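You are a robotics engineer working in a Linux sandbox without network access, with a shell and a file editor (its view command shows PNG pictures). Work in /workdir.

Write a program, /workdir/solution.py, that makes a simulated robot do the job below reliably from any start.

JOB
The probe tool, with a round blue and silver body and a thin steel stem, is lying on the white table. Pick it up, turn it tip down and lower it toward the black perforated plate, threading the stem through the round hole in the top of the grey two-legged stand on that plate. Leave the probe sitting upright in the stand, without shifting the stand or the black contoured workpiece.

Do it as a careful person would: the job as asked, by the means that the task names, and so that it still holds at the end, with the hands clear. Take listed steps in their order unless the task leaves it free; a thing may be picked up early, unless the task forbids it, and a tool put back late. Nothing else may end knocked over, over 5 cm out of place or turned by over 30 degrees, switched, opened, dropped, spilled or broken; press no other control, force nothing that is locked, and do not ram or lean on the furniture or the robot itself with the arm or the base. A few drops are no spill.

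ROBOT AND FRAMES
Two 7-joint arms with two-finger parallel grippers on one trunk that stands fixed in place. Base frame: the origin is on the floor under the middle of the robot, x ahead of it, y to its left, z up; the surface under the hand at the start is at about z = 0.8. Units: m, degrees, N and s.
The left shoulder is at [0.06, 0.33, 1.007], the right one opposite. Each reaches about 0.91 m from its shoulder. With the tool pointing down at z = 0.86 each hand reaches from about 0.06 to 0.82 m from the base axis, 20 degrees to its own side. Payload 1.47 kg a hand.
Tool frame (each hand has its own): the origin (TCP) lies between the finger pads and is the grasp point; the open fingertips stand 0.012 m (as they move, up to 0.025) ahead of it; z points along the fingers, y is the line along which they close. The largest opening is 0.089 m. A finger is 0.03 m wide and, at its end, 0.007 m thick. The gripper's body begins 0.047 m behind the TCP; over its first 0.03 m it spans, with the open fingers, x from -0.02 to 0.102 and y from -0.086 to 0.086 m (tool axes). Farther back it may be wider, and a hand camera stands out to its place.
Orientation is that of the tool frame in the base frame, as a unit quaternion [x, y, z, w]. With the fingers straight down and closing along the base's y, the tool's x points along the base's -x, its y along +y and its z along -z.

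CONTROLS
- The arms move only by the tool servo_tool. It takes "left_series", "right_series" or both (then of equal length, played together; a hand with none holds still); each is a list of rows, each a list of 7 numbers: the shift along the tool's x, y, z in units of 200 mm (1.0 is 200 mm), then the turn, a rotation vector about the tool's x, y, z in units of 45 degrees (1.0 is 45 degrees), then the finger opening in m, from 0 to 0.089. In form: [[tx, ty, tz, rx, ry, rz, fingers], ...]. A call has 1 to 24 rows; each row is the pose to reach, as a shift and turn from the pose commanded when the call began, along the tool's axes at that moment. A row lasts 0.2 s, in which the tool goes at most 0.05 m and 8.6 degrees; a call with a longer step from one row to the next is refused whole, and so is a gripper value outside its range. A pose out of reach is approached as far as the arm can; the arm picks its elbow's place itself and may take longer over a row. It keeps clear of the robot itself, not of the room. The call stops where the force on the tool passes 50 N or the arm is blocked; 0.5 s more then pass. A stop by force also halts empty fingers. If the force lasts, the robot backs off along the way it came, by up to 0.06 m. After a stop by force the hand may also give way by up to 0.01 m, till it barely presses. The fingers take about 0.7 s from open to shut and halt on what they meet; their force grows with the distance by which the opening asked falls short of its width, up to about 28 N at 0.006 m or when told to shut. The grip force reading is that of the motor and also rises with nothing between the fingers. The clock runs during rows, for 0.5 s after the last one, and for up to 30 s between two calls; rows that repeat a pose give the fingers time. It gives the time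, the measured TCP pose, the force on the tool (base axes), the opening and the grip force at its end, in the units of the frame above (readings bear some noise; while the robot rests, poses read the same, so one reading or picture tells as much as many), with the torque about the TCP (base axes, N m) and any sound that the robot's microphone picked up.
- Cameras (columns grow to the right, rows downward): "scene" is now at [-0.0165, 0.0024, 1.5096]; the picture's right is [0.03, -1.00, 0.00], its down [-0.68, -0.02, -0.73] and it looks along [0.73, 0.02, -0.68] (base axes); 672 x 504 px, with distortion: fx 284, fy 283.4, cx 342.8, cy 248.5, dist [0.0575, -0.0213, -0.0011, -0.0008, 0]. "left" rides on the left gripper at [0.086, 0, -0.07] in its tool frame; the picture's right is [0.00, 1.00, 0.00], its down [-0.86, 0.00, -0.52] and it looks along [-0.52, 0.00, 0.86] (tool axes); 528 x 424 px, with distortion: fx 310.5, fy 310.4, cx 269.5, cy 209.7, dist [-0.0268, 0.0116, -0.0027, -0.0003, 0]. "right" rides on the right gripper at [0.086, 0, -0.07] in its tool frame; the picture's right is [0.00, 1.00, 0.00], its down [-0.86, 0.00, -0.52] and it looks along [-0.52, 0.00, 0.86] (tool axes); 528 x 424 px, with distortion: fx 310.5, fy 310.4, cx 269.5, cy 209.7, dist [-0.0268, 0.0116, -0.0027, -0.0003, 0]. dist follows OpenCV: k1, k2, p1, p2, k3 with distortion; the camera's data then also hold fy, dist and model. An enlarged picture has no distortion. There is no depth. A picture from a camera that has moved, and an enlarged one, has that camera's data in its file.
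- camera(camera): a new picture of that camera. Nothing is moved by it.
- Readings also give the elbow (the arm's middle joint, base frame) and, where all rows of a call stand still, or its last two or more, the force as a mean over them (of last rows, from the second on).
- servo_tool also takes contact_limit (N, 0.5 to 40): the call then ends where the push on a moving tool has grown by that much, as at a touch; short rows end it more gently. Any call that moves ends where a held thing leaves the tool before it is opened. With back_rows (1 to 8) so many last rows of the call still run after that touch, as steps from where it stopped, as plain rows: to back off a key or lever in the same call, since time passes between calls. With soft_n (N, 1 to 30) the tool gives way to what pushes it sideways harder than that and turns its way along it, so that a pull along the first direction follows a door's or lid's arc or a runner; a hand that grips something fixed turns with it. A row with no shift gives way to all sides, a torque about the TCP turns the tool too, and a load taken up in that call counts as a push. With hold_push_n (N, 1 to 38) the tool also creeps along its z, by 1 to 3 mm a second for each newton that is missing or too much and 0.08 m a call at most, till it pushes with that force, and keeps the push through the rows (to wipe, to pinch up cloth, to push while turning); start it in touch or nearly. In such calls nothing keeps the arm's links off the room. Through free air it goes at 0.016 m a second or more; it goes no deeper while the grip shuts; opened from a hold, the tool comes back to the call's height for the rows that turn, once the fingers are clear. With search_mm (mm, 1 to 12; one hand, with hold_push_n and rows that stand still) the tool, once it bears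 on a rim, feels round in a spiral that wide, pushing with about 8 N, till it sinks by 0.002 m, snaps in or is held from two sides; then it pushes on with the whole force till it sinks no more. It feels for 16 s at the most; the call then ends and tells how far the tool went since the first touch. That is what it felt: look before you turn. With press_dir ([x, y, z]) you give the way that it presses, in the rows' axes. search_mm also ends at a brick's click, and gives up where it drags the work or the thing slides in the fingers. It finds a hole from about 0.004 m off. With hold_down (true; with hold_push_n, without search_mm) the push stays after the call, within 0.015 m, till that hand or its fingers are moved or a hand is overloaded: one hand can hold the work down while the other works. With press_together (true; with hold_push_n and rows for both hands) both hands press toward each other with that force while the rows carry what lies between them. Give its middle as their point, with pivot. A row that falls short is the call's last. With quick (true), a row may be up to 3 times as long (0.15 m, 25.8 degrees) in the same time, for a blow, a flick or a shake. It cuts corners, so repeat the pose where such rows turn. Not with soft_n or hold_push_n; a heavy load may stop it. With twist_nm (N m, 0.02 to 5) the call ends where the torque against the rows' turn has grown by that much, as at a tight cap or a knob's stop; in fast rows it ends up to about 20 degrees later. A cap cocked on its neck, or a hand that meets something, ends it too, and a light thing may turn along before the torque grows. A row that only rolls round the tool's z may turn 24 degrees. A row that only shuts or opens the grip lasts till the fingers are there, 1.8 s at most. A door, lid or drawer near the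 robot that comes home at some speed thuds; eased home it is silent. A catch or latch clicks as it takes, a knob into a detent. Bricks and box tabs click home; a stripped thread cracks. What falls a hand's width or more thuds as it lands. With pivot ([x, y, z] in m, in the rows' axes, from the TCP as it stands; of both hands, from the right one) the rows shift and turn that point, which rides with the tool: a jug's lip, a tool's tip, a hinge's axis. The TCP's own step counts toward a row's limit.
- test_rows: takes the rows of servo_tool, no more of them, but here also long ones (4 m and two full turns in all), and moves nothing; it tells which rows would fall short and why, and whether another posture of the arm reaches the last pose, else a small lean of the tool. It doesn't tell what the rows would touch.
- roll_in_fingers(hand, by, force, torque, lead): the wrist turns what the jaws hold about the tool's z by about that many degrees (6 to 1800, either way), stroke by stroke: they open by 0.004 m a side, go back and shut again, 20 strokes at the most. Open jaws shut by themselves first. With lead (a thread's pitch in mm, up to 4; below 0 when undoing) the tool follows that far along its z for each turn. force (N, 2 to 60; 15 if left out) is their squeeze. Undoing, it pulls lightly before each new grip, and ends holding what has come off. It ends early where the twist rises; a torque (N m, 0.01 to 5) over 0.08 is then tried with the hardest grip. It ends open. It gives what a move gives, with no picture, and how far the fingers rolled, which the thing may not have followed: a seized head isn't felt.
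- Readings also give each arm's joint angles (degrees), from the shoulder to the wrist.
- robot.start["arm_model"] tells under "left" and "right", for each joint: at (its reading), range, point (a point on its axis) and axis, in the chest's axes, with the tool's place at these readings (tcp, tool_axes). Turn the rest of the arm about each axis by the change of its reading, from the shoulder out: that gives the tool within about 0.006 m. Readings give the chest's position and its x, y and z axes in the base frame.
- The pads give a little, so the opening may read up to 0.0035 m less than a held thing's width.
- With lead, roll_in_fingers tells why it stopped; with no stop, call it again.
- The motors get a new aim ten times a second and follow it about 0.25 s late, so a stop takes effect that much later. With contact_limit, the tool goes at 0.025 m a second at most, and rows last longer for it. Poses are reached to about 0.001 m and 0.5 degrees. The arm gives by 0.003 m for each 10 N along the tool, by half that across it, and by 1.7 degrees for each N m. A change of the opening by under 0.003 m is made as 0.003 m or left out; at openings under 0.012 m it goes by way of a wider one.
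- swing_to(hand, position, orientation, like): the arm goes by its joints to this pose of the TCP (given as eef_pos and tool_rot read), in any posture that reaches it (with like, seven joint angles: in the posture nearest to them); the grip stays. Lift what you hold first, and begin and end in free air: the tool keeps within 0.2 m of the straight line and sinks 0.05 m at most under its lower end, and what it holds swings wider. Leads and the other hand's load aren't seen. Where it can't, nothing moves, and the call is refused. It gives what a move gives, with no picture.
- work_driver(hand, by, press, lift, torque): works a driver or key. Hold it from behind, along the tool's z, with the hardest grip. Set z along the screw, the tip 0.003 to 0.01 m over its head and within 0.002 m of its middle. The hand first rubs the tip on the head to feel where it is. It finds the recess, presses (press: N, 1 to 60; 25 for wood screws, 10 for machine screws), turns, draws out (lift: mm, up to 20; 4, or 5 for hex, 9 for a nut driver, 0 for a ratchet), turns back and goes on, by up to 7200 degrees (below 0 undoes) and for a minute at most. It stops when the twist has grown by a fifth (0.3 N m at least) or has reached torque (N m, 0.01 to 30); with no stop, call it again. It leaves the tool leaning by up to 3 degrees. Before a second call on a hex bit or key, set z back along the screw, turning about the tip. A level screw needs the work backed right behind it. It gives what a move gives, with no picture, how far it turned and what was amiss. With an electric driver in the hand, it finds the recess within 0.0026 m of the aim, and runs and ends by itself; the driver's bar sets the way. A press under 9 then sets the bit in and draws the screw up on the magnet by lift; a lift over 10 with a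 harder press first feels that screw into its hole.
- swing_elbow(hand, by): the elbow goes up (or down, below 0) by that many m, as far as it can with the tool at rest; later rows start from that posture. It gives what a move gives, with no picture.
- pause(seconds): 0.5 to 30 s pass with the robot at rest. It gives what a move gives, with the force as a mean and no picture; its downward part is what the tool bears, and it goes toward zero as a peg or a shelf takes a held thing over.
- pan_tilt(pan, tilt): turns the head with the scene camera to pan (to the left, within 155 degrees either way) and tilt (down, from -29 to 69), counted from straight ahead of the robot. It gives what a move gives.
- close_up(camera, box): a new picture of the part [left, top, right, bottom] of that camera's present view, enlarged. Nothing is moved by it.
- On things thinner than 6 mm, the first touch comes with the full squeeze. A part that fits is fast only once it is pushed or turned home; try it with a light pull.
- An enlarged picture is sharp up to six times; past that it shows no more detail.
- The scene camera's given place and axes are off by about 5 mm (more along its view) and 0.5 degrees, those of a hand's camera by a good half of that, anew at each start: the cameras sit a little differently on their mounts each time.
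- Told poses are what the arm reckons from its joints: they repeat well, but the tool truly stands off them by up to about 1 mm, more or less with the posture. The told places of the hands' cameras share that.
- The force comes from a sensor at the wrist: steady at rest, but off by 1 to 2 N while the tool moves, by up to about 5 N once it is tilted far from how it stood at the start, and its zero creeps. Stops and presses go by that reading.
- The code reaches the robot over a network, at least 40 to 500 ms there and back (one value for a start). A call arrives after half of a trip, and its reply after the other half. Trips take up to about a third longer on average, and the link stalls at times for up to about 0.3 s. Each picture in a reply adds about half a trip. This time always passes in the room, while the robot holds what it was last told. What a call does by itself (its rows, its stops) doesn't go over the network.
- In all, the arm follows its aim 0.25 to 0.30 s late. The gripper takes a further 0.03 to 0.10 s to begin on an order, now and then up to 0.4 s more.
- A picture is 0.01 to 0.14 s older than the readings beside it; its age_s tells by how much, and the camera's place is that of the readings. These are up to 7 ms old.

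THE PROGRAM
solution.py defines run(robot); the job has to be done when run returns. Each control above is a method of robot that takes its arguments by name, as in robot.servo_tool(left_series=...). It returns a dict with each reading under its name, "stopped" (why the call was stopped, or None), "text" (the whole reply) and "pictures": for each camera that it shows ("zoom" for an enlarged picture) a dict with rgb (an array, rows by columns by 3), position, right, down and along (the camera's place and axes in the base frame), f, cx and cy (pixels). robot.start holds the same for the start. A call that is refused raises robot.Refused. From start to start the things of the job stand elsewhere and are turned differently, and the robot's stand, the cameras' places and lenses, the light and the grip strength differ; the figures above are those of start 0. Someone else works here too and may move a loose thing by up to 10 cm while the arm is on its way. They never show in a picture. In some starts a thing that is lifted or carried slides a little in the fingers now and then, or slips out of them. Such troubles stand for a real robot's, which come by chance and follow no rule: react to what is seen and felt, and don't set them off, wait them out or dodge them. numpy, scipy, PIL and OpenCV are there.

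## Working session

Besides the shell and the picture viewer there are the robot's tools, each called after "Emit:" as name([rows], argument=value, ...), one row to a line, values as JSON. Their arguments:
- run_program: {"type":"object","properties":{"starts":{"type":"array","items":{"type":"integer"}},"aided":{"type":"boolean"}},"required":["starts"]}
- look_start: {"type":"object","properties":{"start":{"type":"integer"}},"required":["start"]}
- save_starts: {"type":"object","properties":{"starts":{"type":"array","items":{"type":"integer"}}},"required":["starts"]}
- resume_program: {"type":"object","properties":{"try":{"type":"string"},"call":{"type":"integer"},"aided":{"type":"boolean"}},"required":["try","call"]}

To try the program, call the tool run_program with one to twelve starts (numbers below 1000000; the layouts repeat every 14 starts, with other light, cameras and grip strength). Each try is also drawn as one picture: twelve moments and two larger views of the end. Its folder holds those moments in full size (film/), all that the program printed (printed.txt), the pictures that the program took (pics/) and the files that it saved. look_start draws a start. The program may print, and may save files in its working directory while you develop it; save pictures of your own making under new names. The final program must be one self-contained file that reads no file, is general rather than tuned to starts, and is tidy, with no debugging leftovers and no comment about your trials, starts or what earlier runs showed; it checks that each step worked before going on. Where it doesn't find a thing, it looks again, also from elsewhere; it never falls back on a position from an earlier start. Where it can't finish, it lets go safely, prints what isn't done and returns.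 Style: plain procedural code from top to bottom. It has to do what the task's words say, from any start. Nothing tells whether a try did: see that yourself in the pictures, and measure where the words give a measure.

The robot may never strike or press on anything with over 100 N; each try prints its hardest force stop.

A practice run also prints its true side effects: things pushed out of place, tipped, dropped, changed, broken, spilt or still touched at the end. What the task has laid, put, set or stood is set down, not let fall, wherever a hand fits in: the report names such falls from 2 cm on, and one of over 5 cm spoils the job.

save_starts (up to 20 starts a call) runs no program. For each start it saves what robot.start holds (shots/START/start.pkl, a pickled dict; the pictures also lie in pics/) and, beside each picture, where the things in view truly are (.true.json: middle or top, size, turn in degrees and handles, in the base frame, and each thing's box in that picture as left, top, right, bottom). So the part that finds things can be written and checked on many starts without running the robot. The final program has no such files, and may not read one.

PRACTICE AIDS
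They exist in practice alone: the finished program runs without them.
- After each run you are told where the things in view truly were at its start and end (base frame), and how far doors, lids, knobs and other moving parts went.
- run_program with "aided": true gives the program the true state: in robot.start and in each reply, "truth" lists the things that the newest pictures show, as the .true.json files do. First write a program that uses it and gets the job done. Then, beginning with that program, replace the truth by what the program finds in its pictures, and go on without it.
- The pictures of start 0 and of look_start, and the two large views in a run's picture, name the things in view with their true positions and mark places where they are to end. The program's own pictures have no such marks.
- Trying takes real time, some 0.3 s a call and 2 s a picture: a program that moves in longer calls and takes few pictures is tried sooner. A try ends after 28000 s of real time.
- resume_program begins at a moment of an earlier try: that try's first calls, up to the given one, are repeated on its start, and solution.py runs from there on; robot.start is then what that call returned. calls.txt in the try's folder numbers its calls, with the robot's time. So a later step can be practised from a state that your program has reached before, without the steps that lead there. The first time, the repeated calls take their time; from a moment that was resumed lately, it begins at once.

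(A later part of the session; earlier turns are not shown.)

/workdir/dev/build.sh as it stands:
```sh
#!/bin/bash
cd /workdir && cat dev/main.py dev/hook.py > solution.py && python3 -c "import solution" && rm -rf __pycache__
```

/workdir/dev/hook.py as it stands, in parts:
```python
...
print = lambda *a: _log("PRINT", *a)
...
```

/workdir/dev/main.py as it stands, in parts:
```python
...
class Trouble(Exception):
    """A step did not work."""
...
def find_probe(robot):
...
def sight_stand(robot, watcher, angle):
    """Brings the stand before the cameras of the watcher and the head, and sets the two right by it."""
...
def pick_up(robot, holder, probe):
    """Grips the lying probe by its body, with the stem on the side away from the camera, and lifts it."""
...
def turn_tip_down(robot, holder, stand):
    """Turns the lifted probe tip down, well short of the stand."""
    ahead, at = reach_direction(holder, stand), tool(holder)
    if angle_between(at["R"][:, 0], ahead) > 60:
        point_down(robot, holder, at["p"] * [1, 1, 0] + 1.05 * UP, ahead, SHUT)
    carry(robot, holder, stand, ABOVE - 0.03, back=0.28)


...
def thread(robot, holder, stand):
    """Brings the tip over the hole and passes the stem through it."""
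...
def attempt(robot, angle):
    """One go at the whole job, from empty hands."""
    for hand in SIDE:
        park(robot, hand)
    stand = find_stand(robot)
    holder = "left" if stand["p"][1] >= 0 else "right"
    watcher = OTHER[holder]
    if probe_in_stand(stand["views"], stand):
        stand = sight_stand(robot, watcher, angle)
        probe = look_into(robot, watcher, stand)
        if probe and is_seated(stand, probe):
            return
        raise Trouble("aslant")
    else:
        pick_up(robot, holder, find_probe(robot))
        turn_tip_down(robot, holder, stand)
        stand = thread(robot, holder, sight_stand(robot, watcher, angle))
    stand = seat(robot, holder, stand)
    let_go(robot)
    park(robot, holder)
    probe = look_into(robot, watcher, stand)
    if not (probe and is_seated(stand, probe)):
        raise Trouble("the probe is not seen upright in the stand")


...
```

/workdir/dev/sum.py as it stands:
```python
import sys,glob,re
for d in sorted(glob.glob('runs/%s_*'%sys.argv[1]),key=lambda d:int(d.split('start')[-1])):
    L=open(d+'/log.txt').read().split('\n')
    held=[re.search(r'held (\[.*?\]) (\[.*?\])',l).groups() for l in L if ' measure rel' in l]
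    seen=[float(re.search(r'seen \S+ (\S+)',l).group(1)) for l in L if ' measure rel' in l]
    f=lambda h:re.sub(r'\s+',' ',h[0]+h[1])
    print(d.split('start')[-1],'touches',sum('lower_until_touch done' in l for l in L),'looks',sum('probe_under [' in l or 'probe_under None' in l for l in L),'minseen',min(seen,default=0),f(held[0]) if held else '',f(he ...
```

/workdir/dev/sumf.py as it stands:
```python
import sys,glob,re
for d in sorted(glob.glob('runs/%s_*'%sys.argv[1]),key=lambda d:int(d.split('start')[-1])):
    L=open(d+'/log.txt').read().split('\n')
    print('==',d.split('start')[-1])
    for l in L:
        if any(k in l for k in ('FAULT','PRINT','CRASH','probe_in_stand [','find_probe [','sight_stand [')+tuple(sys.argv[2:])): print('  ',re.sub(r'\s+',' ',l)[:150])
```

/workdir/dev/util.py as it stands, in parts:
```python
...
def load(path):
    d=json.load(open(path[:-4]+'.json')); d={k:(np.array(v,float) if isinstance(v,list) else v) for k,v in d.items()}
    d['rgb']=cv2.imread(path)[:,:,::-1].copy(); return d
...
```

```bash
cd /workdir; sed -n 272,410p dev/main.py
```

```text
    for width in (0.003, 0.003, 0.002, 0.0015, 0.001, 0.0007, 0.0007):
        pairs, hits, expected = [], np.zeros(len(things)), np.zeros(len(things))
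        for i, j in np.ndindex(len(things), len(pics)):
            body, view = bodies[i], views[j]
            points, tangents = visible_edges(view, body, [*bodies[:i], *bodies[i + 1:], *screens], 0.002)
            if len(points) == 0:
                continue
            window = np.clip(width * view["f"] / np.linalg.norm(body["p"] - view["position"]), 1.5, 20)
            pixels, normals, way, clear = match(view, gradients[j], points, tangents, window)
            weights = 2 * clear / window / np.sqrt(1 + (2.5 * way / window) ** 2)
            pairs.append((i, j, (points - body["p"]) @ body["R"], pixels + way[:, None] * normals, normals, weights))
            hits[i] += np.sum((clear > 0.25) & (np.abs(way) < 0.6 * window))
            expected[i] += max(np.sum(in_picture(view, pixels)), 0.7 * len(points))
        x = least_squares(misfit, x, args=(scales, things, pics, pairs), max_nfev=3).x
        bodies, views = adjusted(things, pics, x.reshape(-1, 6) * scales)
    return [dict(body, views=views, hits=hits[i], seen=hits[i] / max(expected[i], 60)) for i, body in enumerate(bodies)]


def best_fit(pics, guesses, others, axes, reach, least):
    """Shifts the guesses by up to reach along the axes and fits the best; None if too few edges show."""
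    if not guesses:
        return None
    steps = np.meshgrid(*[GRID * np.arange(-round(far / GRID), round(far / GRID) + 1) for far in reach])
    shifts = np.reshape(steps, (3, -1)).T @ axes.T
    scores = sum(votes(pic, guesses, others, shifts) for pic in pics)
    starts = [dict(guesses[k], p=guesses[k]["p"] + shifts[np.argmax(scores[k])])
              for k in np.argsort(-scores.max(axis=1))[:3]]
    fits = [fit(pics, [start], others)[0] for start in starts]
    return max((thing for thing in fits if thing["seen"] >= least), key=lambda thing: thing["hits"], default=None)


# ---- Finding things in pictures

def stand_anywhere(pic):
    """Tries the stand in every turn wherever the picture is dark, as its foot and the plate are."""
    grey = cv2.medianBlur(np.ascontiguousarray(pic["rgb"].max(axis=2)), 15)
    feet = np.array([[x, y, TABLE + 0.025] for x in np.arange(0.5, 1.05, 0.04) for y in np.arange(-0.5, 0.5, 0.04)])
    feet = feet[in_picture(pic, project(pic, feet))]
    columns, rows = project(pic, feet).astype(int).T
    feet = feet[grey[rows, columns] < 0.4 * np.percentile(grey, 90)]
    guesses = [stand_at(x, y, angle) for x, y, _ in feet for angle in np.radians(np.arange(0, 180, 15))]
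    return best_fit([pic], guesses, [], BASE, (0.024, 0.024, 0), 0.45)


def stand_near(pics, stand, screens=()):
    guess = stand_at(*stand["p"][:2], np.arctan2(stand["R"][1, 0], stand["R"][0, 0]))
    return best_fit(pics, [guess], screens, BASE, (0.025, 0.025, 0), 0.45)


def blueness(pic):
    rgb = cv2.GaussianBlur(pic["rgb"].astype(np.float32), (0, 0), 0.8)
    grey = rgb.sum(axis=2)
    red, _, blue = np.moveaxis(rgb / np.median(rgb[grey >= np.percentile(grey, 75)], axis=0), 2, 0)
    return (blue - red) / (blue + red + 0.25)


def blue_spots(pic):
    """Places over the table that may be the blue band of the lying probe, the bluest first."""
    blue = blueness(pic)
    count, labels, stats, middles = cv2.connectedComponentsWithStats((blue > 0.2).astype(np.uint8))
    spots = []
    for k in range(1, count):
        spot = onto_plane(pic, middles[k], (TABLE + 1.7 * BODY_RADIUS) * UP, UP)
        depth = np.dot(spot - pic["position"], pic["along"])
        area = stats[k, cv2.CC_STAT_AREA] * (depth / pic["f"]) ** 2
        if depth > 0 and 1e-4 < area < 4e-3 and 0.1 < spot[0] < 1.1 and abs(spot[1]) < 0.8:
            spots.append((blue[labels == k].mean() * min(area, 5e-4), spot))
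    return [spot for _, spot in sorted(spots, key=lambda item: -item[0])[:4]]


def lying_probe(pic, spot):
    """The probe that lies, turned any way, with its band near the spot."""
    guesses = []
    for angle in np.radians(np.arange(0, 360, 4)):
        facing = 0.75 * BODY_RADIUS * frame(heading(angle), pic["position"] - spot)[:, 0]
        middle = onto_plane(pic, project(pic, spot), (TABLE + BODY_RADIUS) * UP + facing, UP) - facing
        guesses.append(probe_at(middle, frame(heading(angle), UP), [0.004, 0.03, 0.03, 0.3, 0.02, 1e-4]))
    return best_fit([pic], guesses, [], BASE, (0.025, 0.025, 0), 0.45)


def probe_in_stand(pics, stand):
    """The probe that sits in the stand, upright or caught aslant, or None."""
    axes = [UP] + [turn(np.radians(lean) * heading(angle)) @ UP
                   for lean in (5, 10, 15, 20, 25) for angle in np.linspace(0, 2 * np.pi, lean + 3, endpoint=False)]
    guesses = [probe_at(stand["p"] + 0.04 * axis, frame(axis, stand["R"][:, 0]), [0.01, 0.01, 0.03, 0.1, 0.1, 1e-4])
               for axis in axes]
    return best_fit(pics, guesses, [stand], BASE, (0.007, 0.007, 0.025), 0.55)


def probe_in_hand(pics, hand, stand):
    """The held probe, which may have slid and tilted between the pads."""
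    guesses = [probe_at(hand["p"] + slide * hand["R"][:, 0], hand["R"] @ turn([0, np.radians(90 + tilt), 0]),
                        [0.02, 0.003, 0.02, 0.015, 0.2, 1e-4])
               for tilt in np.arange(-24, 25, 1.5) for slide in np.arange(-0.03, 0.02, 0.007)]
    return best_fit(pics, guesses, [stand, hand], hand["R"], (0.004, 0.011, 0.02), 0.5)


# ---- Moving and looking

def tool(hand):
    """The hand's measured pose, as a thing that can hide others."""
    return {"solid": hand_solid, "p": np.array(latest[hand + "_eef_pos"]),
            "R": Rotation.from_quat(latest[hand + "_tool_rot"]).as_matrix()}


def shoulder(hand):
    return np.array([0.06, 0.33 * SIDE[hand], 1.007])


def bearing(hand, point):
    """Direction of the point from the hand's shoulder (rad)."""
    way = point - shoulder(hand)
    return np.arctan2(way[1], way[0])


def holding(hand):
    return abs(latest[hand + "_gripper_width"] - 2 * BODY_RADIUS) < 0.006


def glide(robot, hand, p, R, grip, stride=0.035, rotvec=None, **options):
    """Moves the tool straight to a pose, by stride a row at most; tells why it was stopped, or None."""
    start = tool(hand)
    if rotvec is None:
        rotvec = Rotation.from_matrix(start["R"].T @ R).as_rotvec()
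    count = max(1, int(np.ceil(max(np.linalg.norm(p - start["p"]) / stride, np.linalg.norm(rotvec) / 0.12))))
    shares = np.arange(count + 1) / count
    for first in range(0, count, 24):
        begin = shares[first]
        shift = (p - start["p"]) @ start["R"] @ turn(begin * rotvec)
        rows = [[*((share - begin) * shift / 0.2), *((share - begin) * rotvec / (np.pi / 4)), grip]
                for share in shares[first + 1:first + 25]]
        latest.update(robot.servo_tool(**{hand + "_series": np.array(rows).tolist()}, **options))
        if latest["stopped"]:
            break
    return latest["stopped"]


def go(robot, hand, p, R, grip, **options):
    """A move that has to arrive. It goes on after a touch that leaves no force, since the reading wavers."""
```

```bash
cd /workdir; cat runs/016_start40/log.txt | cut -c1-220; ls runs/016_start40 runs/016_start40/film
```

```text
   3.7 park done
   7.5 park done
   8.8   pic 00_find_stand_scene
   8.8 find_stand [910.   87.4 980.1] seen 0.88 ax [ -0.   0. 100.]
   8.8 probe_in_stand None
  13.0   pic 01_find_probe_scene
  13.0   pic 02_find_probe_scene
  13.0 find_probe [471.4 -51.4 831.7] seen 0.80 ax [100.    1.2   1.7]
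  18.3   pic 03_probe_under_left
  18.3 probe_under [467.7 -47.9 831.5] seen 0.78 ax [100.   -0.   -0.4]
  20.5   pic 04_probe_under_left
  20.5 probe_under [468.  -47.9 832.5] seen 0.81 ax [100.  -0.  -0.]
  22.1   servo left [467.7 -47.5 832. ] F [ 0.2 -0.1  0. ] M [2. 4. 0.] w 0.0888 
  28.3 pick_up done
  33.9   pic 05_find_stand_scene
  33.9 find_stand [910.2  87.4 980. ] seen 0.88 ax [ -0.   0. 100.]
  40.1   pic 06_sight_stand_right
  40.1   pic 07_sight_stand_scene
  40.1 sight_stand [904.8  77.3 980.5] seen 0.85 ax [  0.  -0. 100.] elbows [1275.1 1152.1]
  43.1   pic 08_measure_right
  43.1   pic 09_measure_scene
  43.1 measure rel [-120.5   53.3  189.7] ax [-8.4  5.4] held [-0.1 10.8 -2.2] [-0.5  0.2] seen 0.82 0.82 | err [ 1.5 -1.1  0.1] axerr [ 0.8 -0.4]
  46.9   servo left [ 893.7   96.6 1169.9] F [ 2.8 -3.  -4.2] M [-3. -4. 18.] w 0.0633 
  51.7 FAULT ('drop', 4)
  55.8 thread RAISED Trouble('the probe is not in the fingers')
  55.8 attempt RAISED Trouble('the probe is not in the fingers')
  55.8 PRINT Trouble: the probe is not in the fingers
  60.4 let_go done
  60.4 set_down done
  64.4 park done
  69.8 park done
  71.1   pic 10_find_stand_scene
  71.1 find_stand [911.7  87.5 980.3] seen 0.71 ax [ -0.   0. 100.]
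  71.1 probe_in_stand None
  75.4   pic 11_find_probe_scene
  77.9   pic 12_find_probe_scene
  80.8   pic 13_find_probe_scene
  80.8   pic 14_probe_under_left
  80.8 probe_under None
  80.8   pic 15_probe_under_right
  80.8 probe_under None
  80.8 find_probe RAISED Trouble('the probe is not in sight')
  80.8 attempt RAISED Trouble('the probe is not in sight')
  80.8 PRINT Trouble: the probe is not in sight
  84.1 park done
  85.1 park done
  86.8   pic 16_find_stand_scene
  86.8 find_stand [911.3  87.7 980.3] seen 0.71 ax [ -0.   0. 100.]
  86.8 probe_in_stand None
  91.0   pic 17_find_probe_scene
  93.4   pic 18_find_probe_scene
  96.2   pic 19_find_probe_scene
  96.2   pic 20_probe_under_left
  96.2 probe_under None
  96.2   pic 21_probe_under_right
  96.2 probe_under None
  96.2 find_probe RAISED Trouble('the probe is not in sight')
  96.2 attempt RAISED Trouble('the probe is not in sight')
  96.2 PRINT Trouble: the probe is not in sight
  98.8 park done
  99.8 park done
 101.4   pic 22_find_stand_scene
 101.4 find_stand [911.2  87.6 980.3] seen 0.70 ax [ -0.   0. 100.]
 101.4 probe_in_stand None
 105.6   pic 23_find_probe_scene
 108.0   pic 24_find_probe_scene
 110.8   pic 25_find_probe_scene
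 110.8   pic 26_probe_under_left
 110.8 probe_under None
 110.8   pic 27_probe_under_right
 110.8 probe_under None
 110.8 find_probe RAISED Trouble('the probe is not in sight')
 110.8 attempt RAISED Trouble('the probe is not in sight')
 110.8 PRINT Trouble: the probe is not in sight
 110.8 PRINT Not done: the probe does not sit upright in the stand.
 113.3 park done
 114.3 park done
runs/016_start40:
calls.txt
data.pkl
film
film.png
log.txt
pics
printed.txt
solution.py

runs/016_start40/film:
00_0s.png
01_9s.png
02_25s.png
03_34s.png
04_47s.png
05_66s.png
06_76s.png
07_87s.png
08_91s.png
09_96s.png
10_108s.png
11_114s.png
```

```bash
cd /workdir; python3 - <<'E'
s=open('dev/main.py').read()
old='''        raise Trouble("aslant")
    else:
        pick_up(robot, holder, find_probe(robot))
        turn_tip_down(robot, holder, stand)
        stand = thread(robot, holder, sight_stand(robot, watcher, angle))
'''
new='''        raise Trouble("the probe hangs aslant in the stand")
    pick_up(robot, holder, find_probe(robot))
    turn_tip_down(robot, holder, stand)
    stand = thread(robot, holder, sight_stand(robot, watcher, angle))
'''
assert old in s
open('dev/main.py','w').write(s.replace(old,new))
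E
bash dev/build.sh; tail -5 solution.py
```

```text
    except Exception as e:
        _log("CRASH", traceback.format_exc()); __import__("builtins").print("FAILED", repr(e)[:150])
    finally:
        open("log.txt", "w").write("\n".join(_LOG) + "\n")
        pickle.dump(_DATA, open("data.pkl", "wb"))
```

Emit:
run_program(starts=[52,53,54,55,56,57,58,59,60,61,62,63])

```text
start 52: the program ran to its end; ended at 95 s after 57 calls; force stops 0; side effects: none; picture: runs/017_start52/film.png
truly, at the start (base frame, m): probe tool middle [0.391, -0.05, 0.832], turned -90.0 degrees; probe stand middle [0.882, 0.09, 0.898], turned -42.0 degrees; black contour workpiece middle [0.87, 0.27, 0.836], turned -89.0 degrees; probe power button middle [0.466, -0.05, 0.865], slid to -0.0 (shut 0.0, open 0.002); probe roller middle [0.305, -0.05, 0.832], turned to -0.0 degrees (shut 0.0, open 360.0)
truly, at the end (base frame, m): probe tool middle [0.882, 0.09, 0.931], turned -119.0 degrees; probe stand middle [0.882, 0.09, 0.898], turned -42.0 degrees; black contour workpiece middle [0.87, 0.27, 0.836], turned -89.0 degrees
truly, parts that move: probe power button slides from 0 (shut) to 2 (open) mm: -0 at the start, -0 to -0 on the way, -0 at the end; probe roller turns from 0 (shut) to 360 (open) degrees: -0 at the start, -0.1 to -0 on the way, 0 at the end

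start 53: the program ran to its end; ended at 94 s after 58 calls; force stops 0; side effects: none; picture: runs/017_start53/film.png
truly, at the start (base frame, m): probe tool middle [0.392, 0.0, 0.832], turned -90.0 degrees; probe stand middle [0.816, 0.138, 0.898], turned -134.0 degrees; black contour workpiece middle [0.87, 0.32, 0.836], turned -89.0 degrees; probe power button middle [0.466, 0.0, 0.865], slid to -0.0 (shut 0.0, open 0.002); probe roller middle [0.305, 0.0, 0.832], turned to -0.0 degrees (shut 0.0, open 360.0)
truly, at the end (base frame, m): probe tool middle [0.815, 0.138, 0.931], turned -116.0 degrees; probe stand middle [0.816, 0.138, 0.898], turned -134.0 degrees; black contour workpiece middle [0.87, 0.32, 0.836], turned -89.0 degrees
truly, parts that move: probe power button slides from 0 (shut) to 2 (open) mm: -0 at the start, -0 to -0 on the way, -0 at the end; probe roller turns from 0 (shut) to 360 (open) degrees: -0 at the start, -0.2 to 0.2 on the way, 0.2 at the end

start 54: the program ran to its end; ended at 95 s after 57 calls; force stops 0; side effects: none; picture: runs/017_start54/film.png
truly, at the start (base frame, m): probe tool middle [0.391, -0.05, 0.832], turned -90.0 degrees; probe stand middle [0.912, 0.083, 0.898], turned -174.0 degrees; black contour workpiece middle [0.87, 0.27, 0.836], turned -89.0 degrees; probe power button middle [0.466, -0.05, 0.865], slid to -0.0 (shut 0.0, open 0.002); probe roller middle [0.305, -0.05, 0.832], turned to -0.0 degrees (shut 0.0, open 360.0)
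truly, at the end (base frame, m): probe tool middle [0.912, 0.082, 0.931], turned -118.0 degrees; probe stand middle [0.912, 0.083, 0.898], turned -174.0 degrees; black contour workpiece middle [0.87, 0.27, 0.836], turned -89.0 degrees
truly, parts that move: probe power button slides from 0 (shut) to 2 (open) mm: -0 at the start, -0 to -0 on the way, -0 at the end; probe roller turns from 0 (shut) to 360 (open) degrees: -0 at the start, -0 to 0.2 on the way, 0 at the end

start 55: the program ran to its end; ended at 123 s after 65 calls; force stops 0; side effects: none; picture: runs/017_start55/film.png
truly, at the start (base frame, m): probe tool middle [0.391, -0.05, 0.832], turned -90.0 degrees; probe stand middle [0.904, 0.091, 0.898], turned -167.0 degrees; black contour workpiece middle [0.87, 0.27, 0.836], turned -89.0 degrees; probe power button middle [0.466, -0.05, 0.865], slid to -0.0 (shut 0.0, open 0.002); probe roller middle [0.305, -0.05, 0.832], turned to -0.0 degrees (shut 0.0, open 360.0)
truly, at the end (base frame, m): probe tool middle [0.903, 0.091, 0.931], turned -118.0 degrees; probe stand middle [0.904, 0.091, 0.898], turned -167.0 degrees; black contour workpiece middle [0.87, 0.27, 0.836], turned -89.0 degrees
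truly, parts that move: probe power button slides from 0 (shut) to 2 (open) mm: -0 at the start, -0 to -0 on the way, -0 at the end; probe roller turns from 0 (shut) to 360 (open) degrees: -0 at the start, -0 to 0.3 on the way, 0.2 at the end

start 56: the program ran to its end; ended at 95 s after 58 calls; force stops 0; side effects: none; picture: runs/017_start56/film.png
truly, at the start (base frame, m): probe tool middle [0.391, -0.1, 0.832], turned -90.0 degrees; probe stand middle [0.813, 0.042, 0.898], turned -148.0 degrees; black contour workpiece middle [0.87, 0.22, 0.836], turned -89.0 degrees; probe power button middle [0.466, -0.1, 0.865], slid to -0.0 (shut 0.0, open 0.002); probe roller middle [0.305, -0.1, 0.832], turned to -0.0 degrees (shut 0.0, open 360.0)
truly, at the end (base frame, m): probe tool middle [0.812, 0.042, 0.931], turned -123.0 degrees; probe stand middle [0.813, 0.042, 0.898], turned -147.0 degrees; black contour workpiece middle [0.87, 0.22, 0.836], turned -89.0 degrees
truly, parts that move: probe power button slides from 0 (shut) to 2 (open) mm: -0 at the start, -0 to -0 on the way, -0 at the end; probe roller turns from 0 (shut) to 360 (open) degrees: -0 at the start, -0.4 to -0 on the way, -0.4 at the end

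start 57: the program ran to its end; ended at 100 s after 58 calls; force stops 0; side effects: none; picture: runs/017_start57/film.png
truly, at the start (base frame, m): probe tool middle [0.392, 0.0, 0.832], turned -90.0 degrees; probe stand middle [0.878, 0.148, 0.898], turned 24.0 degrees; black contour workpiece middle [0.87, 0.32, 0.836], turned -89.0 degrees
truly, at the end (base frame, m): probe tool middle [0.877, 0.148, 0.931], turned -114.0 degrees; probe stand middle [0.878, 0.148, 0.898], turned 24.0 degrees; black contour workpiece middle [0.87, 0.32, 0.836], turned -89.0 degrees
truly, parts that move: probe power button slides from 0 (shut) to 2 (open) mm: -0 at the start, -0 to -0 on the way, -0 at the end; probe roller turns from 0 (shut) to 360 (open) degrees: -0 at the start, -0.2 to -0 on the way, -0.2 at the end

start 58: the program ran to its end; ended at 93 s after 58 calls; force stops 0; side effects: none; picture: runs/017_start58/film.png
truly, at the start (base frame, m): probe tool middle [0.391, -0.05, 0.832], turned -90.0 degrees; probe stand middle [0.804, 0.081, 0.898], turned 36.0 degrees; black contour workpiece middle [0.87, 0.27, 0.836], turned -89.0 degrees; probe power button middle [0.466, -0.05, 0.865], slid to -0.0 (shut 0.0, open 0.002); probe roller middle [0.305, -0.05, 0.832], turned to -0.0 degrees (shut 0.0, open 360.0)
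truly, at the end (base frame, m): probe tool middle [0.804, 0.081, 0.931], turned -121.0 degrees; probe stand middle [0.804, 0.081, 0.898], turned 36.0 degrees; black contour workpiece middle [0.87, 0.27, 0.836], turned -89.0 degrees
truly, parts that move: probe power button slides from 0 (shut) to 2 (open) mm: -0 at the start, -0 to -0 on the way, -0 at the end; probe roller turns from 0 (shut) to 360 (open) degrees: -0 at the start, -0.2 to 0.8 on the way, 0.8 at the end

start 59: the program ran to its end; ended at 116 s after 58 calls; force stops 0; side effects: none; picture: runs/017_start59/film.png
truly, at the start (base frame, m): probe tool middle [0.392, -0.05, 0.832], turned -90.0 degrees; probe stand middle [0.852, 0.086, 0.898], turned 78.0 degrees; black contour workpiece middle [0.87, 0.27, 0.836], turned -89.0 degrees; probe power button middle [0.466, -0.05, 0.865], slid to -0.0 (shut 0.0, open 0.002); probe roller middle [0.305, -0.05, 0.832], turned to -0.0 degrees (shut 0.0, open 360.0)
truly, at the end (base frame, m): probe tool middle [0.851, 0.086, 0.931], turned -119.0 degrees; probe stand middle [0.852, 0.086, 0.898], turned 79.0 degrees; black contour workpiece middle [0.87, 0.27, 0.836], turned -89.0 degrees
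truly, parts that move: probe power button slides from 0 (shut) to 2 (open) mm: -0 at the start, -0 to -0 on the way, -0 at the end; probe roller turns from 0 (shut) to 360 (open) degrees: -0 at the start, -0.9 to -0 on the way, -0.7 at the end

start 60: the program ran to its end; ended at 105 s after 58 calls; force stops 0; side effects: none; picture: runs/017_start60/film.png
truly, at the start (base frame, m): probe tool middle [0.391, -0.05, 0.832], turned -90.0 degrees; probe stand middle [0.805, 0.072, 0.898], turned -108.0 degrees; black contour workpiece middle [0.87, 0.27, 0.836], turned -89.0 degrees; probe power button middle [0.466, -0.05, 0.865], slid to -0.0 (shut 0.0, open 0.002); probe roller middle [0.305, -0.05, 0.832], turned to -0.0 degrees (shut 0.0, open 360.0)
truly, at the end (base frame, m): probe tool middle [0.805, 0.073, 0.931], turned -121.0 degrees; probe stand middle [0.805, 0.072, 0.898], turned -108.0 degrees; black contour workpiece middle [0.87, 0.27, 0.836], turned -89.0 degrees
truly, parts that move: probe power button slides from 0 (shut) to 2 (open) mm: -0 at the start, -0 to -0 on the way, -0 at the end; probe roller turns from 0 (shut) to 360 (open) degrees: -0 at the start, -0 to 0.1 on the way, 0.1 at the end

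start 61: the program ran to its end; ended at 98 s after 58 calls; force stops 0; side effects: none; picture: runs/017_start61/film.png
truly, at the start (base frame, m): probe tool middle [0.391, -0.05, 0.832], turned -90.0 degrees; probe stand middle [0.847, 0.084, 0.898], turned 12.0 degrees; black contour workpiece middle [0.87, 0.27, 0.836], turned -89.0 degrees; probe roller middle [0.305, -0.05, 0.832], turned to -0.0 degrees (shut 0.0, open 360.0); probe power button middle [0.466, -0.05, 0.865], slid to -0.0 (shut 0.0, open 0.002)
truly, at the end (base frame, m): probe tool middle [0.846, 0.084, 0.931], turned -119.0 degrees; probe stand middle [0.847, 0.084, 0.898], turned 12.0 degrees; black contour workpiece middle [0.87, 0.27, 0.836], turned -89.0 degrees
truly, parts that move: probe roller turns from 0 (shut) to 360 (open) degrees: -0 at the start, -0 to 0.3 on the way, 0.2 at the end; probe power button slides from 0 (shut) to 2 (open) mm: -0 at the start, -0 to -0 on the way, -0 at the end

start 62: the program ran to its end; ended at 98 s after 57 calls; force stops 0; side effects: none; picture: runs/017_start62/film.png
truly, at the start (base frame, m): probe tool middle [0.391, -0.05, 0.832], turned -90.0 degrees; probe stand middle [0.908, 0.09, 0.898], turned -151.0 degrees; black contour workpiece middle [0.87, 0.27, 0.836], turned -89.0 degrees; probe power button middle [0.466, -0.05, 0.865], slid to -0.0 (shut 0.0, open 0.002); probe roller middle [0.305, -0.05, 0.832], turned to -0.0 degrees (shut 0.0, open 360.0)
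truly, at the end (base frame, m): probe tool middle [0.907, 0.09, 0.931], turned -119.0 degrees; probe stand middle [0.908, 0.09, 0.898], turned -151.0 degrees; black contour workpiece middle [0.87, 0.27, 0.836], turned -89.0 degrees
truly, parts that move: probe power button slides from 0 (shut) to 2 (open) mm: -0 at the start, -0 to -0 on the way, -0 at the end; probe roller turns from 0 (shut) to 360 (open) degrees: -0 at the start, -0.2 to 0.7 on the way, 0.7 at the end

start 63: the program ran to its end; ended at 95 s after 57 calls; force stops 0; side effects: none; picture: runs/017_start63/film.png
truly, at the start (base frame, m): probe tool middle [0.391, -0.05, 0.832], turned -90.0 degrees; probe stand middle [0.892, 0.083, 0.898], turned -62.0 degrees; black contour workpiece middle [0.87, 0.27, 0.836], turned -89.0 degrees; probe power button middle [0.466, -0.05, 0.865], slid to -0.0 (shut 0.0, open 0.002); probe roller middle [0.305, -0.05, 0.832], turned to -0.0 degrees (shut 0.0, open 360.0)
truly, at the end (base frame, m): probe tool middle [0.892, 0.083, 0.931], turned -119.0 degrees; probe stand middle [0.892, 0.083, 0.898], turned -62.0 degrees; black contour workpiece middle [0.87, 0.27, 0.836], turned -89.0 degrees
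truly, parts that move: probe power button slides from 0 (shut) to 2 (open) mm: -0 at the start, -0 to -0 on the way, -0 at the end; probe roller turns from 0 (shut) to 360 (open) degrees: -0 at the start, -0.1 to -0 on the way, -0.1 at the end
```

```bash
cd /workdir; python3 dev/sum.py 017; python3 dev/sumf.py 017 | grep -v "sight_stand\|find_probe"; cat runs/017_start55/log.txt | cut -c1-200
```

```text
52 touches 1 looks 2 minseen 0.79 [-0.4 3.7 0.9][0.6 0.2] [-2.7 2.5 -0.5][-0.1 0.1] []
53 touches 1 looks 2 minseen 0.83 [-2.8 2.4 -9.5][-0.1 0. ] [ -4.1 1.1 -10.5][ 0.1 -0.1] []
54 touches 1 looks 2 minseen 0.82 [-1.2 -2.1 5.1][ 0.3 -3.1] [-7.7 -2.9 5.2][ 0.2 -7.2] []
55 touches 2 looks 2 minseen 0.67 [-1.3 0.4 4. ][ 0.1 -4.2] [-2.5 -1.1 5.6][ 0.3 -4.6] []
56 touches 1 looks 2 minseen 0.79 [-1.4 5. 3.7][ 0. -0.1] [-2.1 4.6 3.8][-0.1 -0. ] []
57 touches 1 looks 2 minseen 0.77 [ 1.7 -7.9 -0.7][-0.3 0.3] [ 2.2 -7.6 0. ][ 0. -0.2] []
58 touches 1 looks 2 minseen 0.79 [-1.1 -0.3 0.6][-0.1 0.1] [-1.3 -1.3 1.4][-0.1 -0.3] []
59 touches 1 looks 2 minseen 0.81 [-2.1 -0.4 1.8][-0. -2.9] [-2.7 -0.3 -3.8][-0.1 -0.1] []
60 touches 1 looks 2 minseen 0.79 [-3.9 0.2 -0.5][-0.1 0.1] [-2.4 0.5 0.8][ 0. -0.1] []
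61 touches 1 looks 2 minseen 0.78 [0.1 2. 6.3][ 0.4 -0. ] [ -3.2 0.9 -10.8][-0.2 0. ] []
62 touches 1 looks 2 minseen 0.78 [ 1.3 2.2 -3.1][-0.5 0.3] [ 1.9 1.7 -2.9][-0.2 0.1] []
63 touches 1 looks 2 minseen 0.77 [-2.4 -0.1 -0.9][-0.1 -0.1] [-1.9 -0.3 -1.8][-0.1 -0.3] []
== 52
    88.2 probe_in_stand [ 879.9 89.2 1006.9] seen 0.86 ax [ -0. 0. 100.] rel [-0.5 0.8 26.3]
    88.2 PRINT Done: the probe sits upright in the stand.
== 53
    87.4 probe_in_stand [ 814. 137.5 1006.2] seen 0.86 ax [ 0.1 0. 100. ] rel [-0.5 0.8 26.1]
    87.4 PRINT Done: the probe sits upright in the stand.
== 54
    86.8 probe_in_stand [ 915.1 84. 1007.2] seen 0.84 ax [ -0.1 -0.1 100. ] rel [-0.9 -0.7 27. ]
    86.8 PRINT Done: the probe sits upright in the stand.
== 55
    113.5 probe_in_stand [ 905.1 91.5 1007.2] seen 0.82 ax [ -0. -0.3 100. ] rel [-0.6 0.4 26.7]
    113.5 PRINT Done: the probe sits upright in the stand.
== 56
    88.1 probe_in_stand [ 810.9 38.3 1006.3] seen 0.89 ax [ 0.1 0. 100. ] rel [ 0. 0.6 25.9]
    88.1 PRINT Done: the probe sits upright in the stand.
== 57
    92.2 probe_in_stand [ 880. 155.1 1006.9] seen 0.79 ax [ 0.1 -0. 100. ] rel [-0.5 0.1 26.4]
    92.2 PRINT Done: the probe sits upright in the stand.
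== 58
    85.7 probe_in_stand [ 805.8 83.2 1006.1] seen 0.87 ax [ 0.1 0. 100. ] rel [ 0.5 0.9 26.1]
    85.7 PRINT Done: the probe sits upright in the stand.
== 59
    106.4 probe_in_stand [ 851.3 86.9 1007. ] seen 0.90 ax [ -0.1 0.1 100. ] rel [-0.4 0.1 26.3]
    106.4 PRINT Done: the probe sits upright in the stand.
== 60
    97.0 probe_in_stand [ 808.2 70.7 1006.4] seen 0.87 ax [ -0.1 0. 100. ] rel [ 0.9 1.3 25.5]
    97.0 PRINT Done: the probe sits upright in the stand.
== 61
    91.1 probe_in_stand [ 847. 83.3 1006.5] seen 0.82 ax [ 0. -0. 100.] rel [ 0.4 0.7 25.9]
    91.1 PRINT Done: the probe sits upright in the stand.
== 62
    90.4 probe_in_stand [ 903.5 89.4 1006.8] seen 0.84 ax [ 0. 0. 100.] rel [-0.7 0. 26.3]
    90.4 PRINT Done: the probe sits upright in the stand.
== 63
    88.2 probe_in_stand [ 890.9 84.5 1007.2] seen 0.87 ax [ -0.1 -0.1 100. ] rel [-0.2 0.4 26.6]
    88.2 PRINT Done: the probe sits upright in the stand.
   3.8 park done
   7.8 park done
   9.2   pic 00_find_stand_scene
   9.2 find_stand [900.7  95.4 978.2] seen 0.89 ax [  0.   0. 100.]
   9.2 probe_in_stand None
  13.8   pic 01_find_probe_scene
  13.8   pic 02_find_probe_scene
  13.8 find_probe [462.3 -50.4 826.3] seen 0.84 ax [100.    0.7   0.6]
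  19.6   pic 03_probe_under_left
  19.6 probe_under [466.6 -50.1 830.4] seen 0.80 ax [100.   -0.3   0. ]
  21.8   pic 04_probe_under_left
  21.8 probe_under [466.7 -50.7 830.9] seen 0.81 ax [100.   -0.3   0. ]
  23.7   servo left [466.9 -50.4 831.2] F [-0.1 -0.1  0.1] M [ 1. -1.  0.] w 0.0887 
  30.1 pick_up done
  36.3   pic 05_find_stand_scene
  36.3 find_stand [900.3  95.5 978.2] seen 0.88 ax [ -0.   0. 100.]
  43.0   pic 06_sight_stand_right
  43.0   pic 07_sight_stand_scene
  43.0 sight_stand [904.3  89.8 981.9] seen 0.90 ax [ -0.   0. 100.] elbows [1268.  1155.1]
  46.2   pic 08_measure_right
  46.2   pic 09_measure_scene
  46.2 measure rel [-110.6   57.3  188.7] ax [-12.8   6.9] held [-1.3  0.4  4. ] [ 0.1 -4.2] seen 0.87 0.83
  50.9   servo left [ 882.8  102.3 1171.2] F [-1.   0.3 -4. ] M [1. 6. 3.] w 0.0632 
  55.2   pic 10_measure_right
  55.2   pic 11_measure_scene
  55.2 measure rel [-17.3   9.3 188.2] ax [-9.2  5.1] held [-2.5  0.5  4.4] [-0.  -4.3] seen 0.87 0.81
  59.5   servo left [ 887.5  100.3 1122.5] F [-0.7  0.  -3.6] M [1. 7. 4.] w 0.0632 
  62.4   servo left [ 899.7   92.7 1062.8] F [-1.1  0.  -3.9] M [-1.  4.  8.] w 0.0632 
  65.9 thread done
  65.9   pic 12_measure_right
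  65.9   pic 13_measure_scene
  65.9 measure rel [-0.6  0.4 79.8] ax [ 0.1 -0.2] held [-2.  -0.2  5.1] [ 0.1 -4.2] seen 0.86 0.81
  70.7   servo left [ 900.4   92.4 1057.7] F [-1.   0.1 -4. ] M [-1.  3.  5.] w 0.0632 
  72.3   servo left [ 899.3   92.2 1051. ] F [-1.2  0.  -3.7] M [2. 7. 8.] w 0.0632 
  74.2   servo left [ 900.7   92.5 1044.2] F [-1.  -0.1 -3.9] M [1. 5. 7.] w 0.0632 
  75.9   servo left [ 900.2   92.3 1039.1] F [ 0.   0.4 -3.6] M [3. 0. 6.] w 0.0632 
  77.6   servo left [ 900.9   91.9 1032. ] F [-0.8  0.1 -3.9] M [1. 5. 6.] w 0.0632 
  79.5   servo left [ 900.6   93.4 1029.7] F [ 0.5  0.  -4.1] M [ 4. -2.  9.] w 0.0632 stopped in row 4 (left hand): the force on the tool changed by as much
  81.2 lower_until_touch done
  81.2   pic 14_measure_right
  81.2   pic 15_measure_scene
  81.2 measure rel [-0.1  0.6 46.7] ax [-0.2  0. ] held [-1.8 -0.1  5.2] [ 0.3 -4.5] seen 0.90 0.74
  86.0   pic 16_measure_right
  86.0   pic 17_measure_scene
  86.0 measure rel [ 0.2  0.  52.6] ax [-0.  -0.3] held [-2.6 -0.8  6.5] [ 0.5 -4.5] seen 0.86 0.67
  90.3   servo left [ 900.3   93.5 1030.3] F [ 2.6  1.1 -3.2] M [  5. -15.   4.] w 0.0632 
  92.1   servo left [ 900.    92.  1023.2] F [-1.   0.  -3.5] M [3. 9. 7.] w 0.0632 
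  93.8   servo left [ 900.6   93.2 1018.8] F [-1.3  0.4 -4.3] M [-3. -1.  3.] w 0.0632 
  95.5   servo left [ 900.8   93.  1011.8] F [-1.7  0.  -3.6] M [1. 7. 6.] w 0.0632 
  97.4   servo left [ 900.7   92.2 1009.9] F [-1.6 -0.6 -1.4] M [3. 4. 6.] w 0.0632 stopped in row 4 (left hand): the force on the tool changed by as much
  99.4 lower_until_touch done
  99.4   pic 18_measure_right
  99.4   pic 19_measure_scene
  99.4 measure rel [ 0.3 -0.5 26.7] ax [-0.1 -0. ] held [-2.5 -1.1  5.6] [ 0.3 -4.6] seen 0.93 0.77
  99.4 seat done
 107.5 let_go done
 113.5 park done
 113.5   pic 20_look_into_right
 113.5   pic 21_look_into_scene
 113.5 probe_in_stand [ 905.1   91.5 1007.2] seen 0.82 ax [ -0.   -0.3 100. ] rel [-0.6  0.4 26.7]
 113.5 attempt done
 113.5 PRINT Done: the probe sits upright in the stand.
 117.2 park done
 122.7 park done
```

View /workdir/runs/017_start55/film.png

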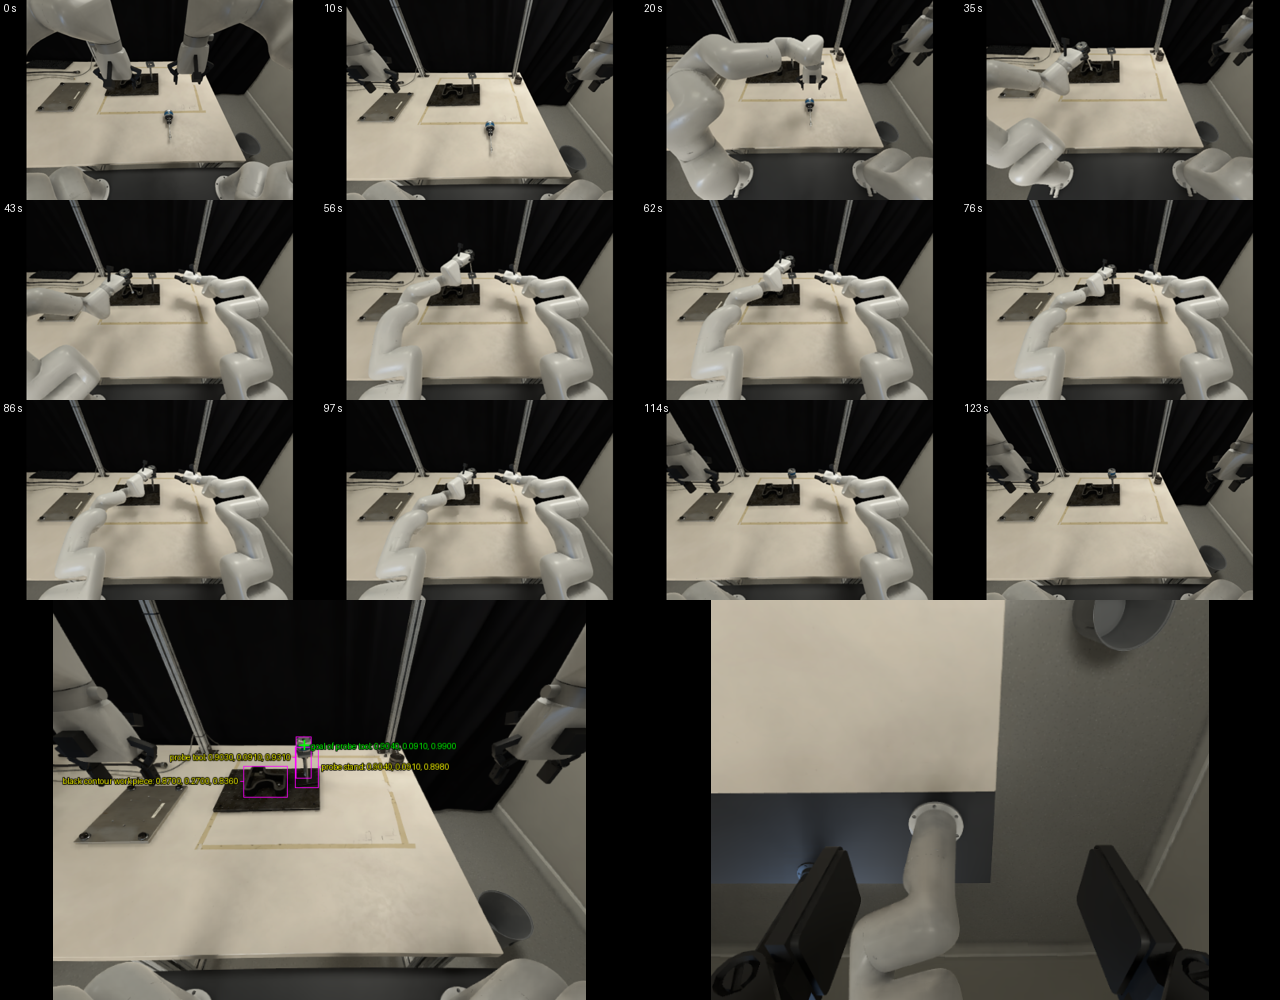

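```bash
cd /workdir; for s in 56 59; do echo == $s; grep "servo\|measure rel" runs/017_start$s/log.txt | cut -c1-170; done; ls runs/017_start59 runs/017_start59/pics | head -50
```

```text
== 56
  21.5   servo left [469.9 -99.5 833.5] F [0.  0.  0.1] M [0. 0. 0.] w 0.0887 
  40.2 measure rel [-107.8   64.6  188.3] ax [-8.7  5.8] held [-1.4  5.   3.7] [ 0.  -0.1] seen 0.84 0.81
  43.6   servo left [ 793.2   56.  1170.9] F [ 2.9  1.4 -0.2] M [ 33.  48. -41.] w 0.0632 
  47.5 measure rel [-16.7  11.9 188.9] ax [-8.5  5.8] held [-2.1  5.   3.4] [-0.2  0. ] seen 0.88 0.79
  51.0   servo left [ 798.3   51.7 1120.8] F [ 3.2  1.6 -0.3] M [ 33.  46. -46.] w 0.0632 
  53.6   servo left [ 809.5   43.9 1062.1] F [ 3.2  1.2 -0.5] M [ 28.  47. -41.] w 0.0632 
  56.8 measure rel [-0.5 -0.1 79.9] ax [-0.6 -0.1] held [-1.8  5.1  3.5] [-0.  0.] seen 0.87 0.81
  60.0   servo left [ 809.6   44.2 1056.2] F [ 3.1  1.1 -0.6] M [ 27.  47. -39.] w 0.0632 
  61.6   servo left [ 810.1   43.5 1050.4] F [ 3.6  1.2 -0.6] M [ 27.  46. -42.] w 0.0632 
  63.1   servo left [ 809.6   44.5 1043.9] F [ 3.3  1.2 -0.4] M [ 29.  49. -41.] w 0.0632 
  64.5   servo left [ 809.9   43.6 1037.2] F [ 3.   1.6 -0.6] M [ 29.  51. -43.] w 0.0632 
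  66.1   servo left [ 810.2   44.  1032.6] F [ 3.   1.5 -0.4] M [ 30.  48. -39.] w 0.0632 
  67.6   servo left [ 809.9   43.9 1025.9] F [ 3.6  1.1 -0.7] M [ 27.  47. -42.] w 0.0632 
  69.2   servo left [ 809.9   43.8 1020.6] F [ 3.5  1.4 -0.6] M [ 28.  47. -44.] w 0.0632 
  70.7   servo left [ 810.1   43.7 1014.2] F [ 3.4  1.2 -0.6] M [ 27.  46. -41.] w 0.0632 
  72.3   servo left [ 809.5   44.3 1009. ] F [ 4.1 -0.2  1.3] M [ 25.  44. -43.] w 0.0632 
  73.9   servo left [ 809.8   44.  1008.8] F [4.  0.8 3.6] M [ 23.  36. -44.] w 0.0632 stopped in row 4 (left hand): the force on the tool changed by as much
  75.3 measure rel [-0.4  0.2 26.3] ax [0.1 0.1] held [-2.1  4.6  3.8] [-0.1 -0. ] seen 0.94 0.86
== 59
  25.1   servo left [468.6 -47.4 831.5] F [0.1 0.1 0.1] M [-2.  2.  0.] w 0.0888 
  48.2 measure rel [-111.9   61.4  187.5] ax [-11.5   6.6] held [-2.1 -0.4  1.8] [-0.  -2.9] seen 0.87 0.84
  52.9   servo left [ 831.9   97.1 1173.1] F [-0.6  0.4 -3.7] M [ 3.  3. -2.] w 0.0632 
  57.0 measure rel [-18.    9.3 189.8] ax [-8.7  4.8] held [-2.7 -0.3  1.5] [ 0.  -2.6] seen 0.87 0.84
  62.0   servo left [ 836.7   95.  1122.6] F [-0.6  0.1 -4.2] M [ 1. -1.  3.] w 0.0628 
  64.9   servo left [ 850.3   87.4 1063.2] F [-0.3  0.4 -3.9] M [ 2. -1. -3.] w 0.0628 
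  68.5 measure rel [-4.6  2.5 80.3] ax [ 2.2 -1.3] held [-2.2 -0.1 -4. ] [-0.  0.] seen 0.88 0.81
  73.7   servo left [ 854.9   85.  1057.4] F [-0.7 -0.1 -3.8] M [1. 1. 5.] w 0.0628 
  75.7   servo left [ 855.1   84.2 1051.4] F [-0.5  0.  -3.9] M [ 2. -1.  2.] w 0.0628 
  77.6   servo left [ 854.3   85.4 1044.3] F [-0.4  0.1 -4. ] M [ 2. -1.  2.] w 0.0628 
  79.3   servo left [ 855.6   85.4 1039.6] F [-0.2  0.2 -3.7] M [ 4.  3. -2.] w 0.0628 
  81.1   servo left [ 854.6   84.6 1033.7] F [-0.5  0.5 -4.2] M [-1. -4. -5.] w 0.0628 
  83.0   servo left [ 854.9   84.5 1027.2] F [-0.3  0.4 -3.9] M [ 2.  0. -4.] w 0.0628 
  85.0   servo left [ 854.9   85.6 1021.5] F [-0.4  0.5 -3.7] M [ 3.  2. -3.] w 0.0628 
  86.8   servo left [ 854.9   84.8 1015. ] F [-0.4  0.5 -4. ] M [ 1. -4. -3.] w 0.0628 
  88.5   servo left [ 854.7   84.8 1009.7] F [-0.4  0.1 -3.2] M [ 4. -1.  4.] w 0.0628 
  90.3   servo left [ 854.7   84.6 1009.7] F [ 0.1 -0.2 -0.8] M [ 2. -1.  3.] w 0.0628 stopped in row 4 (left hand): the force on the tool changed by as much
  92.1 measure rel [-0.1 -0.1 26.3] ax [-0.   0.1] held [-2.7 -0.3 -3.8] [-0.1 -0.1] seen 0.94 0.89
runs/017_start59:
calls.txt
data.pkl
film
film.png
log.txt
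pics
printed.txt
solution.py

runs/017_start59/pics:
000_left.json
000_left.png
000_right.json
000_right.png
000_scene.json
000_scene.png
005_scene.json
005_scene.png
006_zoom.json
006_zoom.png
008_scene.json
008_scene.png
009_zoom.json
009_zoom.png
010_zoom.json
010_zoom.png
013_zoom.json
013_zoom.png
015_zoom.json
015_zoom.png
024_scene.json
024_scene.png
025_zoom.json
025_zoom.png
028_zoom.json
028_zoom.png
029_zoom.json
029_zoom.png
031_zoom.json
031_zoom.png
032_zoom.json
032_zoom.png
036_zoom.json
036_zoom.png
037_zoom.json
037_zoom.png
043_zoom.json
043_zoom.png
044_zoom.json
```

```bash
cd /workdir; python3 - <<'E'
import pickle,glob,numpy as np
for d in sorted(glob.glob('runs/013_*'))+sorted(glob.glob('runs/012_*')):
    try: D=pickle.load(open(d+'/data.pkl','rb'))
    except Exception as e: print(d,e); continue
    T=[[t for t in S['truth'] if t['name']=='probe stand'] for _,_,S in D]
    T=[t[0] for t in T if t]
    if T: print(d, {k:v for k,v in T[0].items() if k in('centre','turn','turn_deg','yaw')}, {k:v for k,v in T[-1].items() if k in('centre','turn','turn_deg','yaw')})
print(T[0])
E
```

```text
runs/013_start38 {'centre': [0.882, 0.09, 0.898], 'yaw': -42.0} {'centre': [0.882, 0.09, 0.898], 'yaw': -42.0}
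runs/013_start39 {'centre': [0.816, 0.138, 0.898], 'yaw': -134.0} {'centre': [0.816, 0.138, 0.898], 'yaw': -134.0}
runs/013_start42 {'centre': [0.813, 0.042, 0.898], 'yaw': -148.0} {'centre': [0.813, 0.042, 0.898], 'yaw': -148.0}
runs/013_start43 {'centre': [0.878, 0.148, 0.898], 'yaw': 24.0} {'centre': [0.878, 0.148, 0.898], 'yaw': 24.0}
runs/013_start44 {'centre': [0.804, 0.081, 0.898], 'yaw': 36.0} {'centre': [0.804, 0.081, 0.898], 'yaw': 36.0}
runs/013_start45 {'centre': [0.852, 0.086, 0.898], 'yaw': 78.0} {'centre': [0.852, 0.086, 0.898], 'yaw': 78.0}
runs/013_start46 {'centre': [0.805, 0.072, 0.898], 'yaw': -108.0} {'centre': [0.805, 0.072, 0.898], 'yaw': -108.0}
runs/013_start47 {'centre': [0.847, 0.084, 0.898], 'yaw': 12.0} {'centre': [0.847, 0.084, 0.898], 'yaw': 12.0}
runs/013_start48 {'centre': [0.908, 0.09, 0.898], 'yaw': -151.0} {'centre': [0.908, 0.09, 0.898], 'yaw': -151.0}
runs/013_start49 {'centre': [0.892, 0.083, 0.898], 'yaw': -62.0} {'centre': [0.892, 0.083, 0.898], 'yaw': -62.0}
runs/013_start50 {'centre': [0.883, 0.134, 0.898], 'yaw': 28.0} {'centre': [0.883, 0.134, 0.898], 'yaw': 28.0}
runs/013_start51 {'centre': [0.846, 0.074, 0.898], 'yaw': 158.0} {'centre': [0.846, 0.074, 0.898], 'yaw': 158.0}
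runs/012_start30 {'centre': [0.804, 0.081, 0.898], 'yaw': 36.0} {'centre': [0.804, 0.081, 0.898], 'yaw': 36.0}
runs/012_start31 {'centre': [0.852, 0.086, 0.898], 'yaw': 78.0} {'centre': [0.852, 0.086, 0.898], 'yaw': 78.0}
runs/012_start32 {'centre': [0.805, 0.072, 0.898], 'yaw': -108.0} {'centre': [0.805, 0.072, 0.898], 'yaw': -108.0}
runs/012_start33 {'centre': [0.847, 0.084, 0.898], 'yaw': 12.0} {'centre': [0.847, 0.084, 0.898], 'yaw': 12.0}
runs/012_start34 {'centre': [0.908, 0.09, 0.898], 'yaw': -151.0} {'centre': [0.908, 0.09, 0.898], 'yaw': -151.0}
runs/012_start35 {'centre': [0.892, 0.083, 0.898], 'yaw': -62.0} {'centre': [0.892, 0.083, 0.898], 'yaw': -62.0}
runs/012_start36 {'centre': [0.883, 0.134, 0.898], 'yaw': 28.0} {'centre': [0.883, 0.134, 0.898], 'yaw': 28.0}
runs/012_start37 {'centre': [0.846, 0.074, 0.898], 'yaw': 158.0} {'centre': [0.846, 0.074, 0.898], 'yaw': 158.0}
{'name': 'probe stand', 'centre': [0.846, 0.074, 0.898], 'size': [0.1, 0.1, 0.164], 'yaw': 158.0, 'tilt': 0, 'foot_top_z': [0.816, 0.98]}
```

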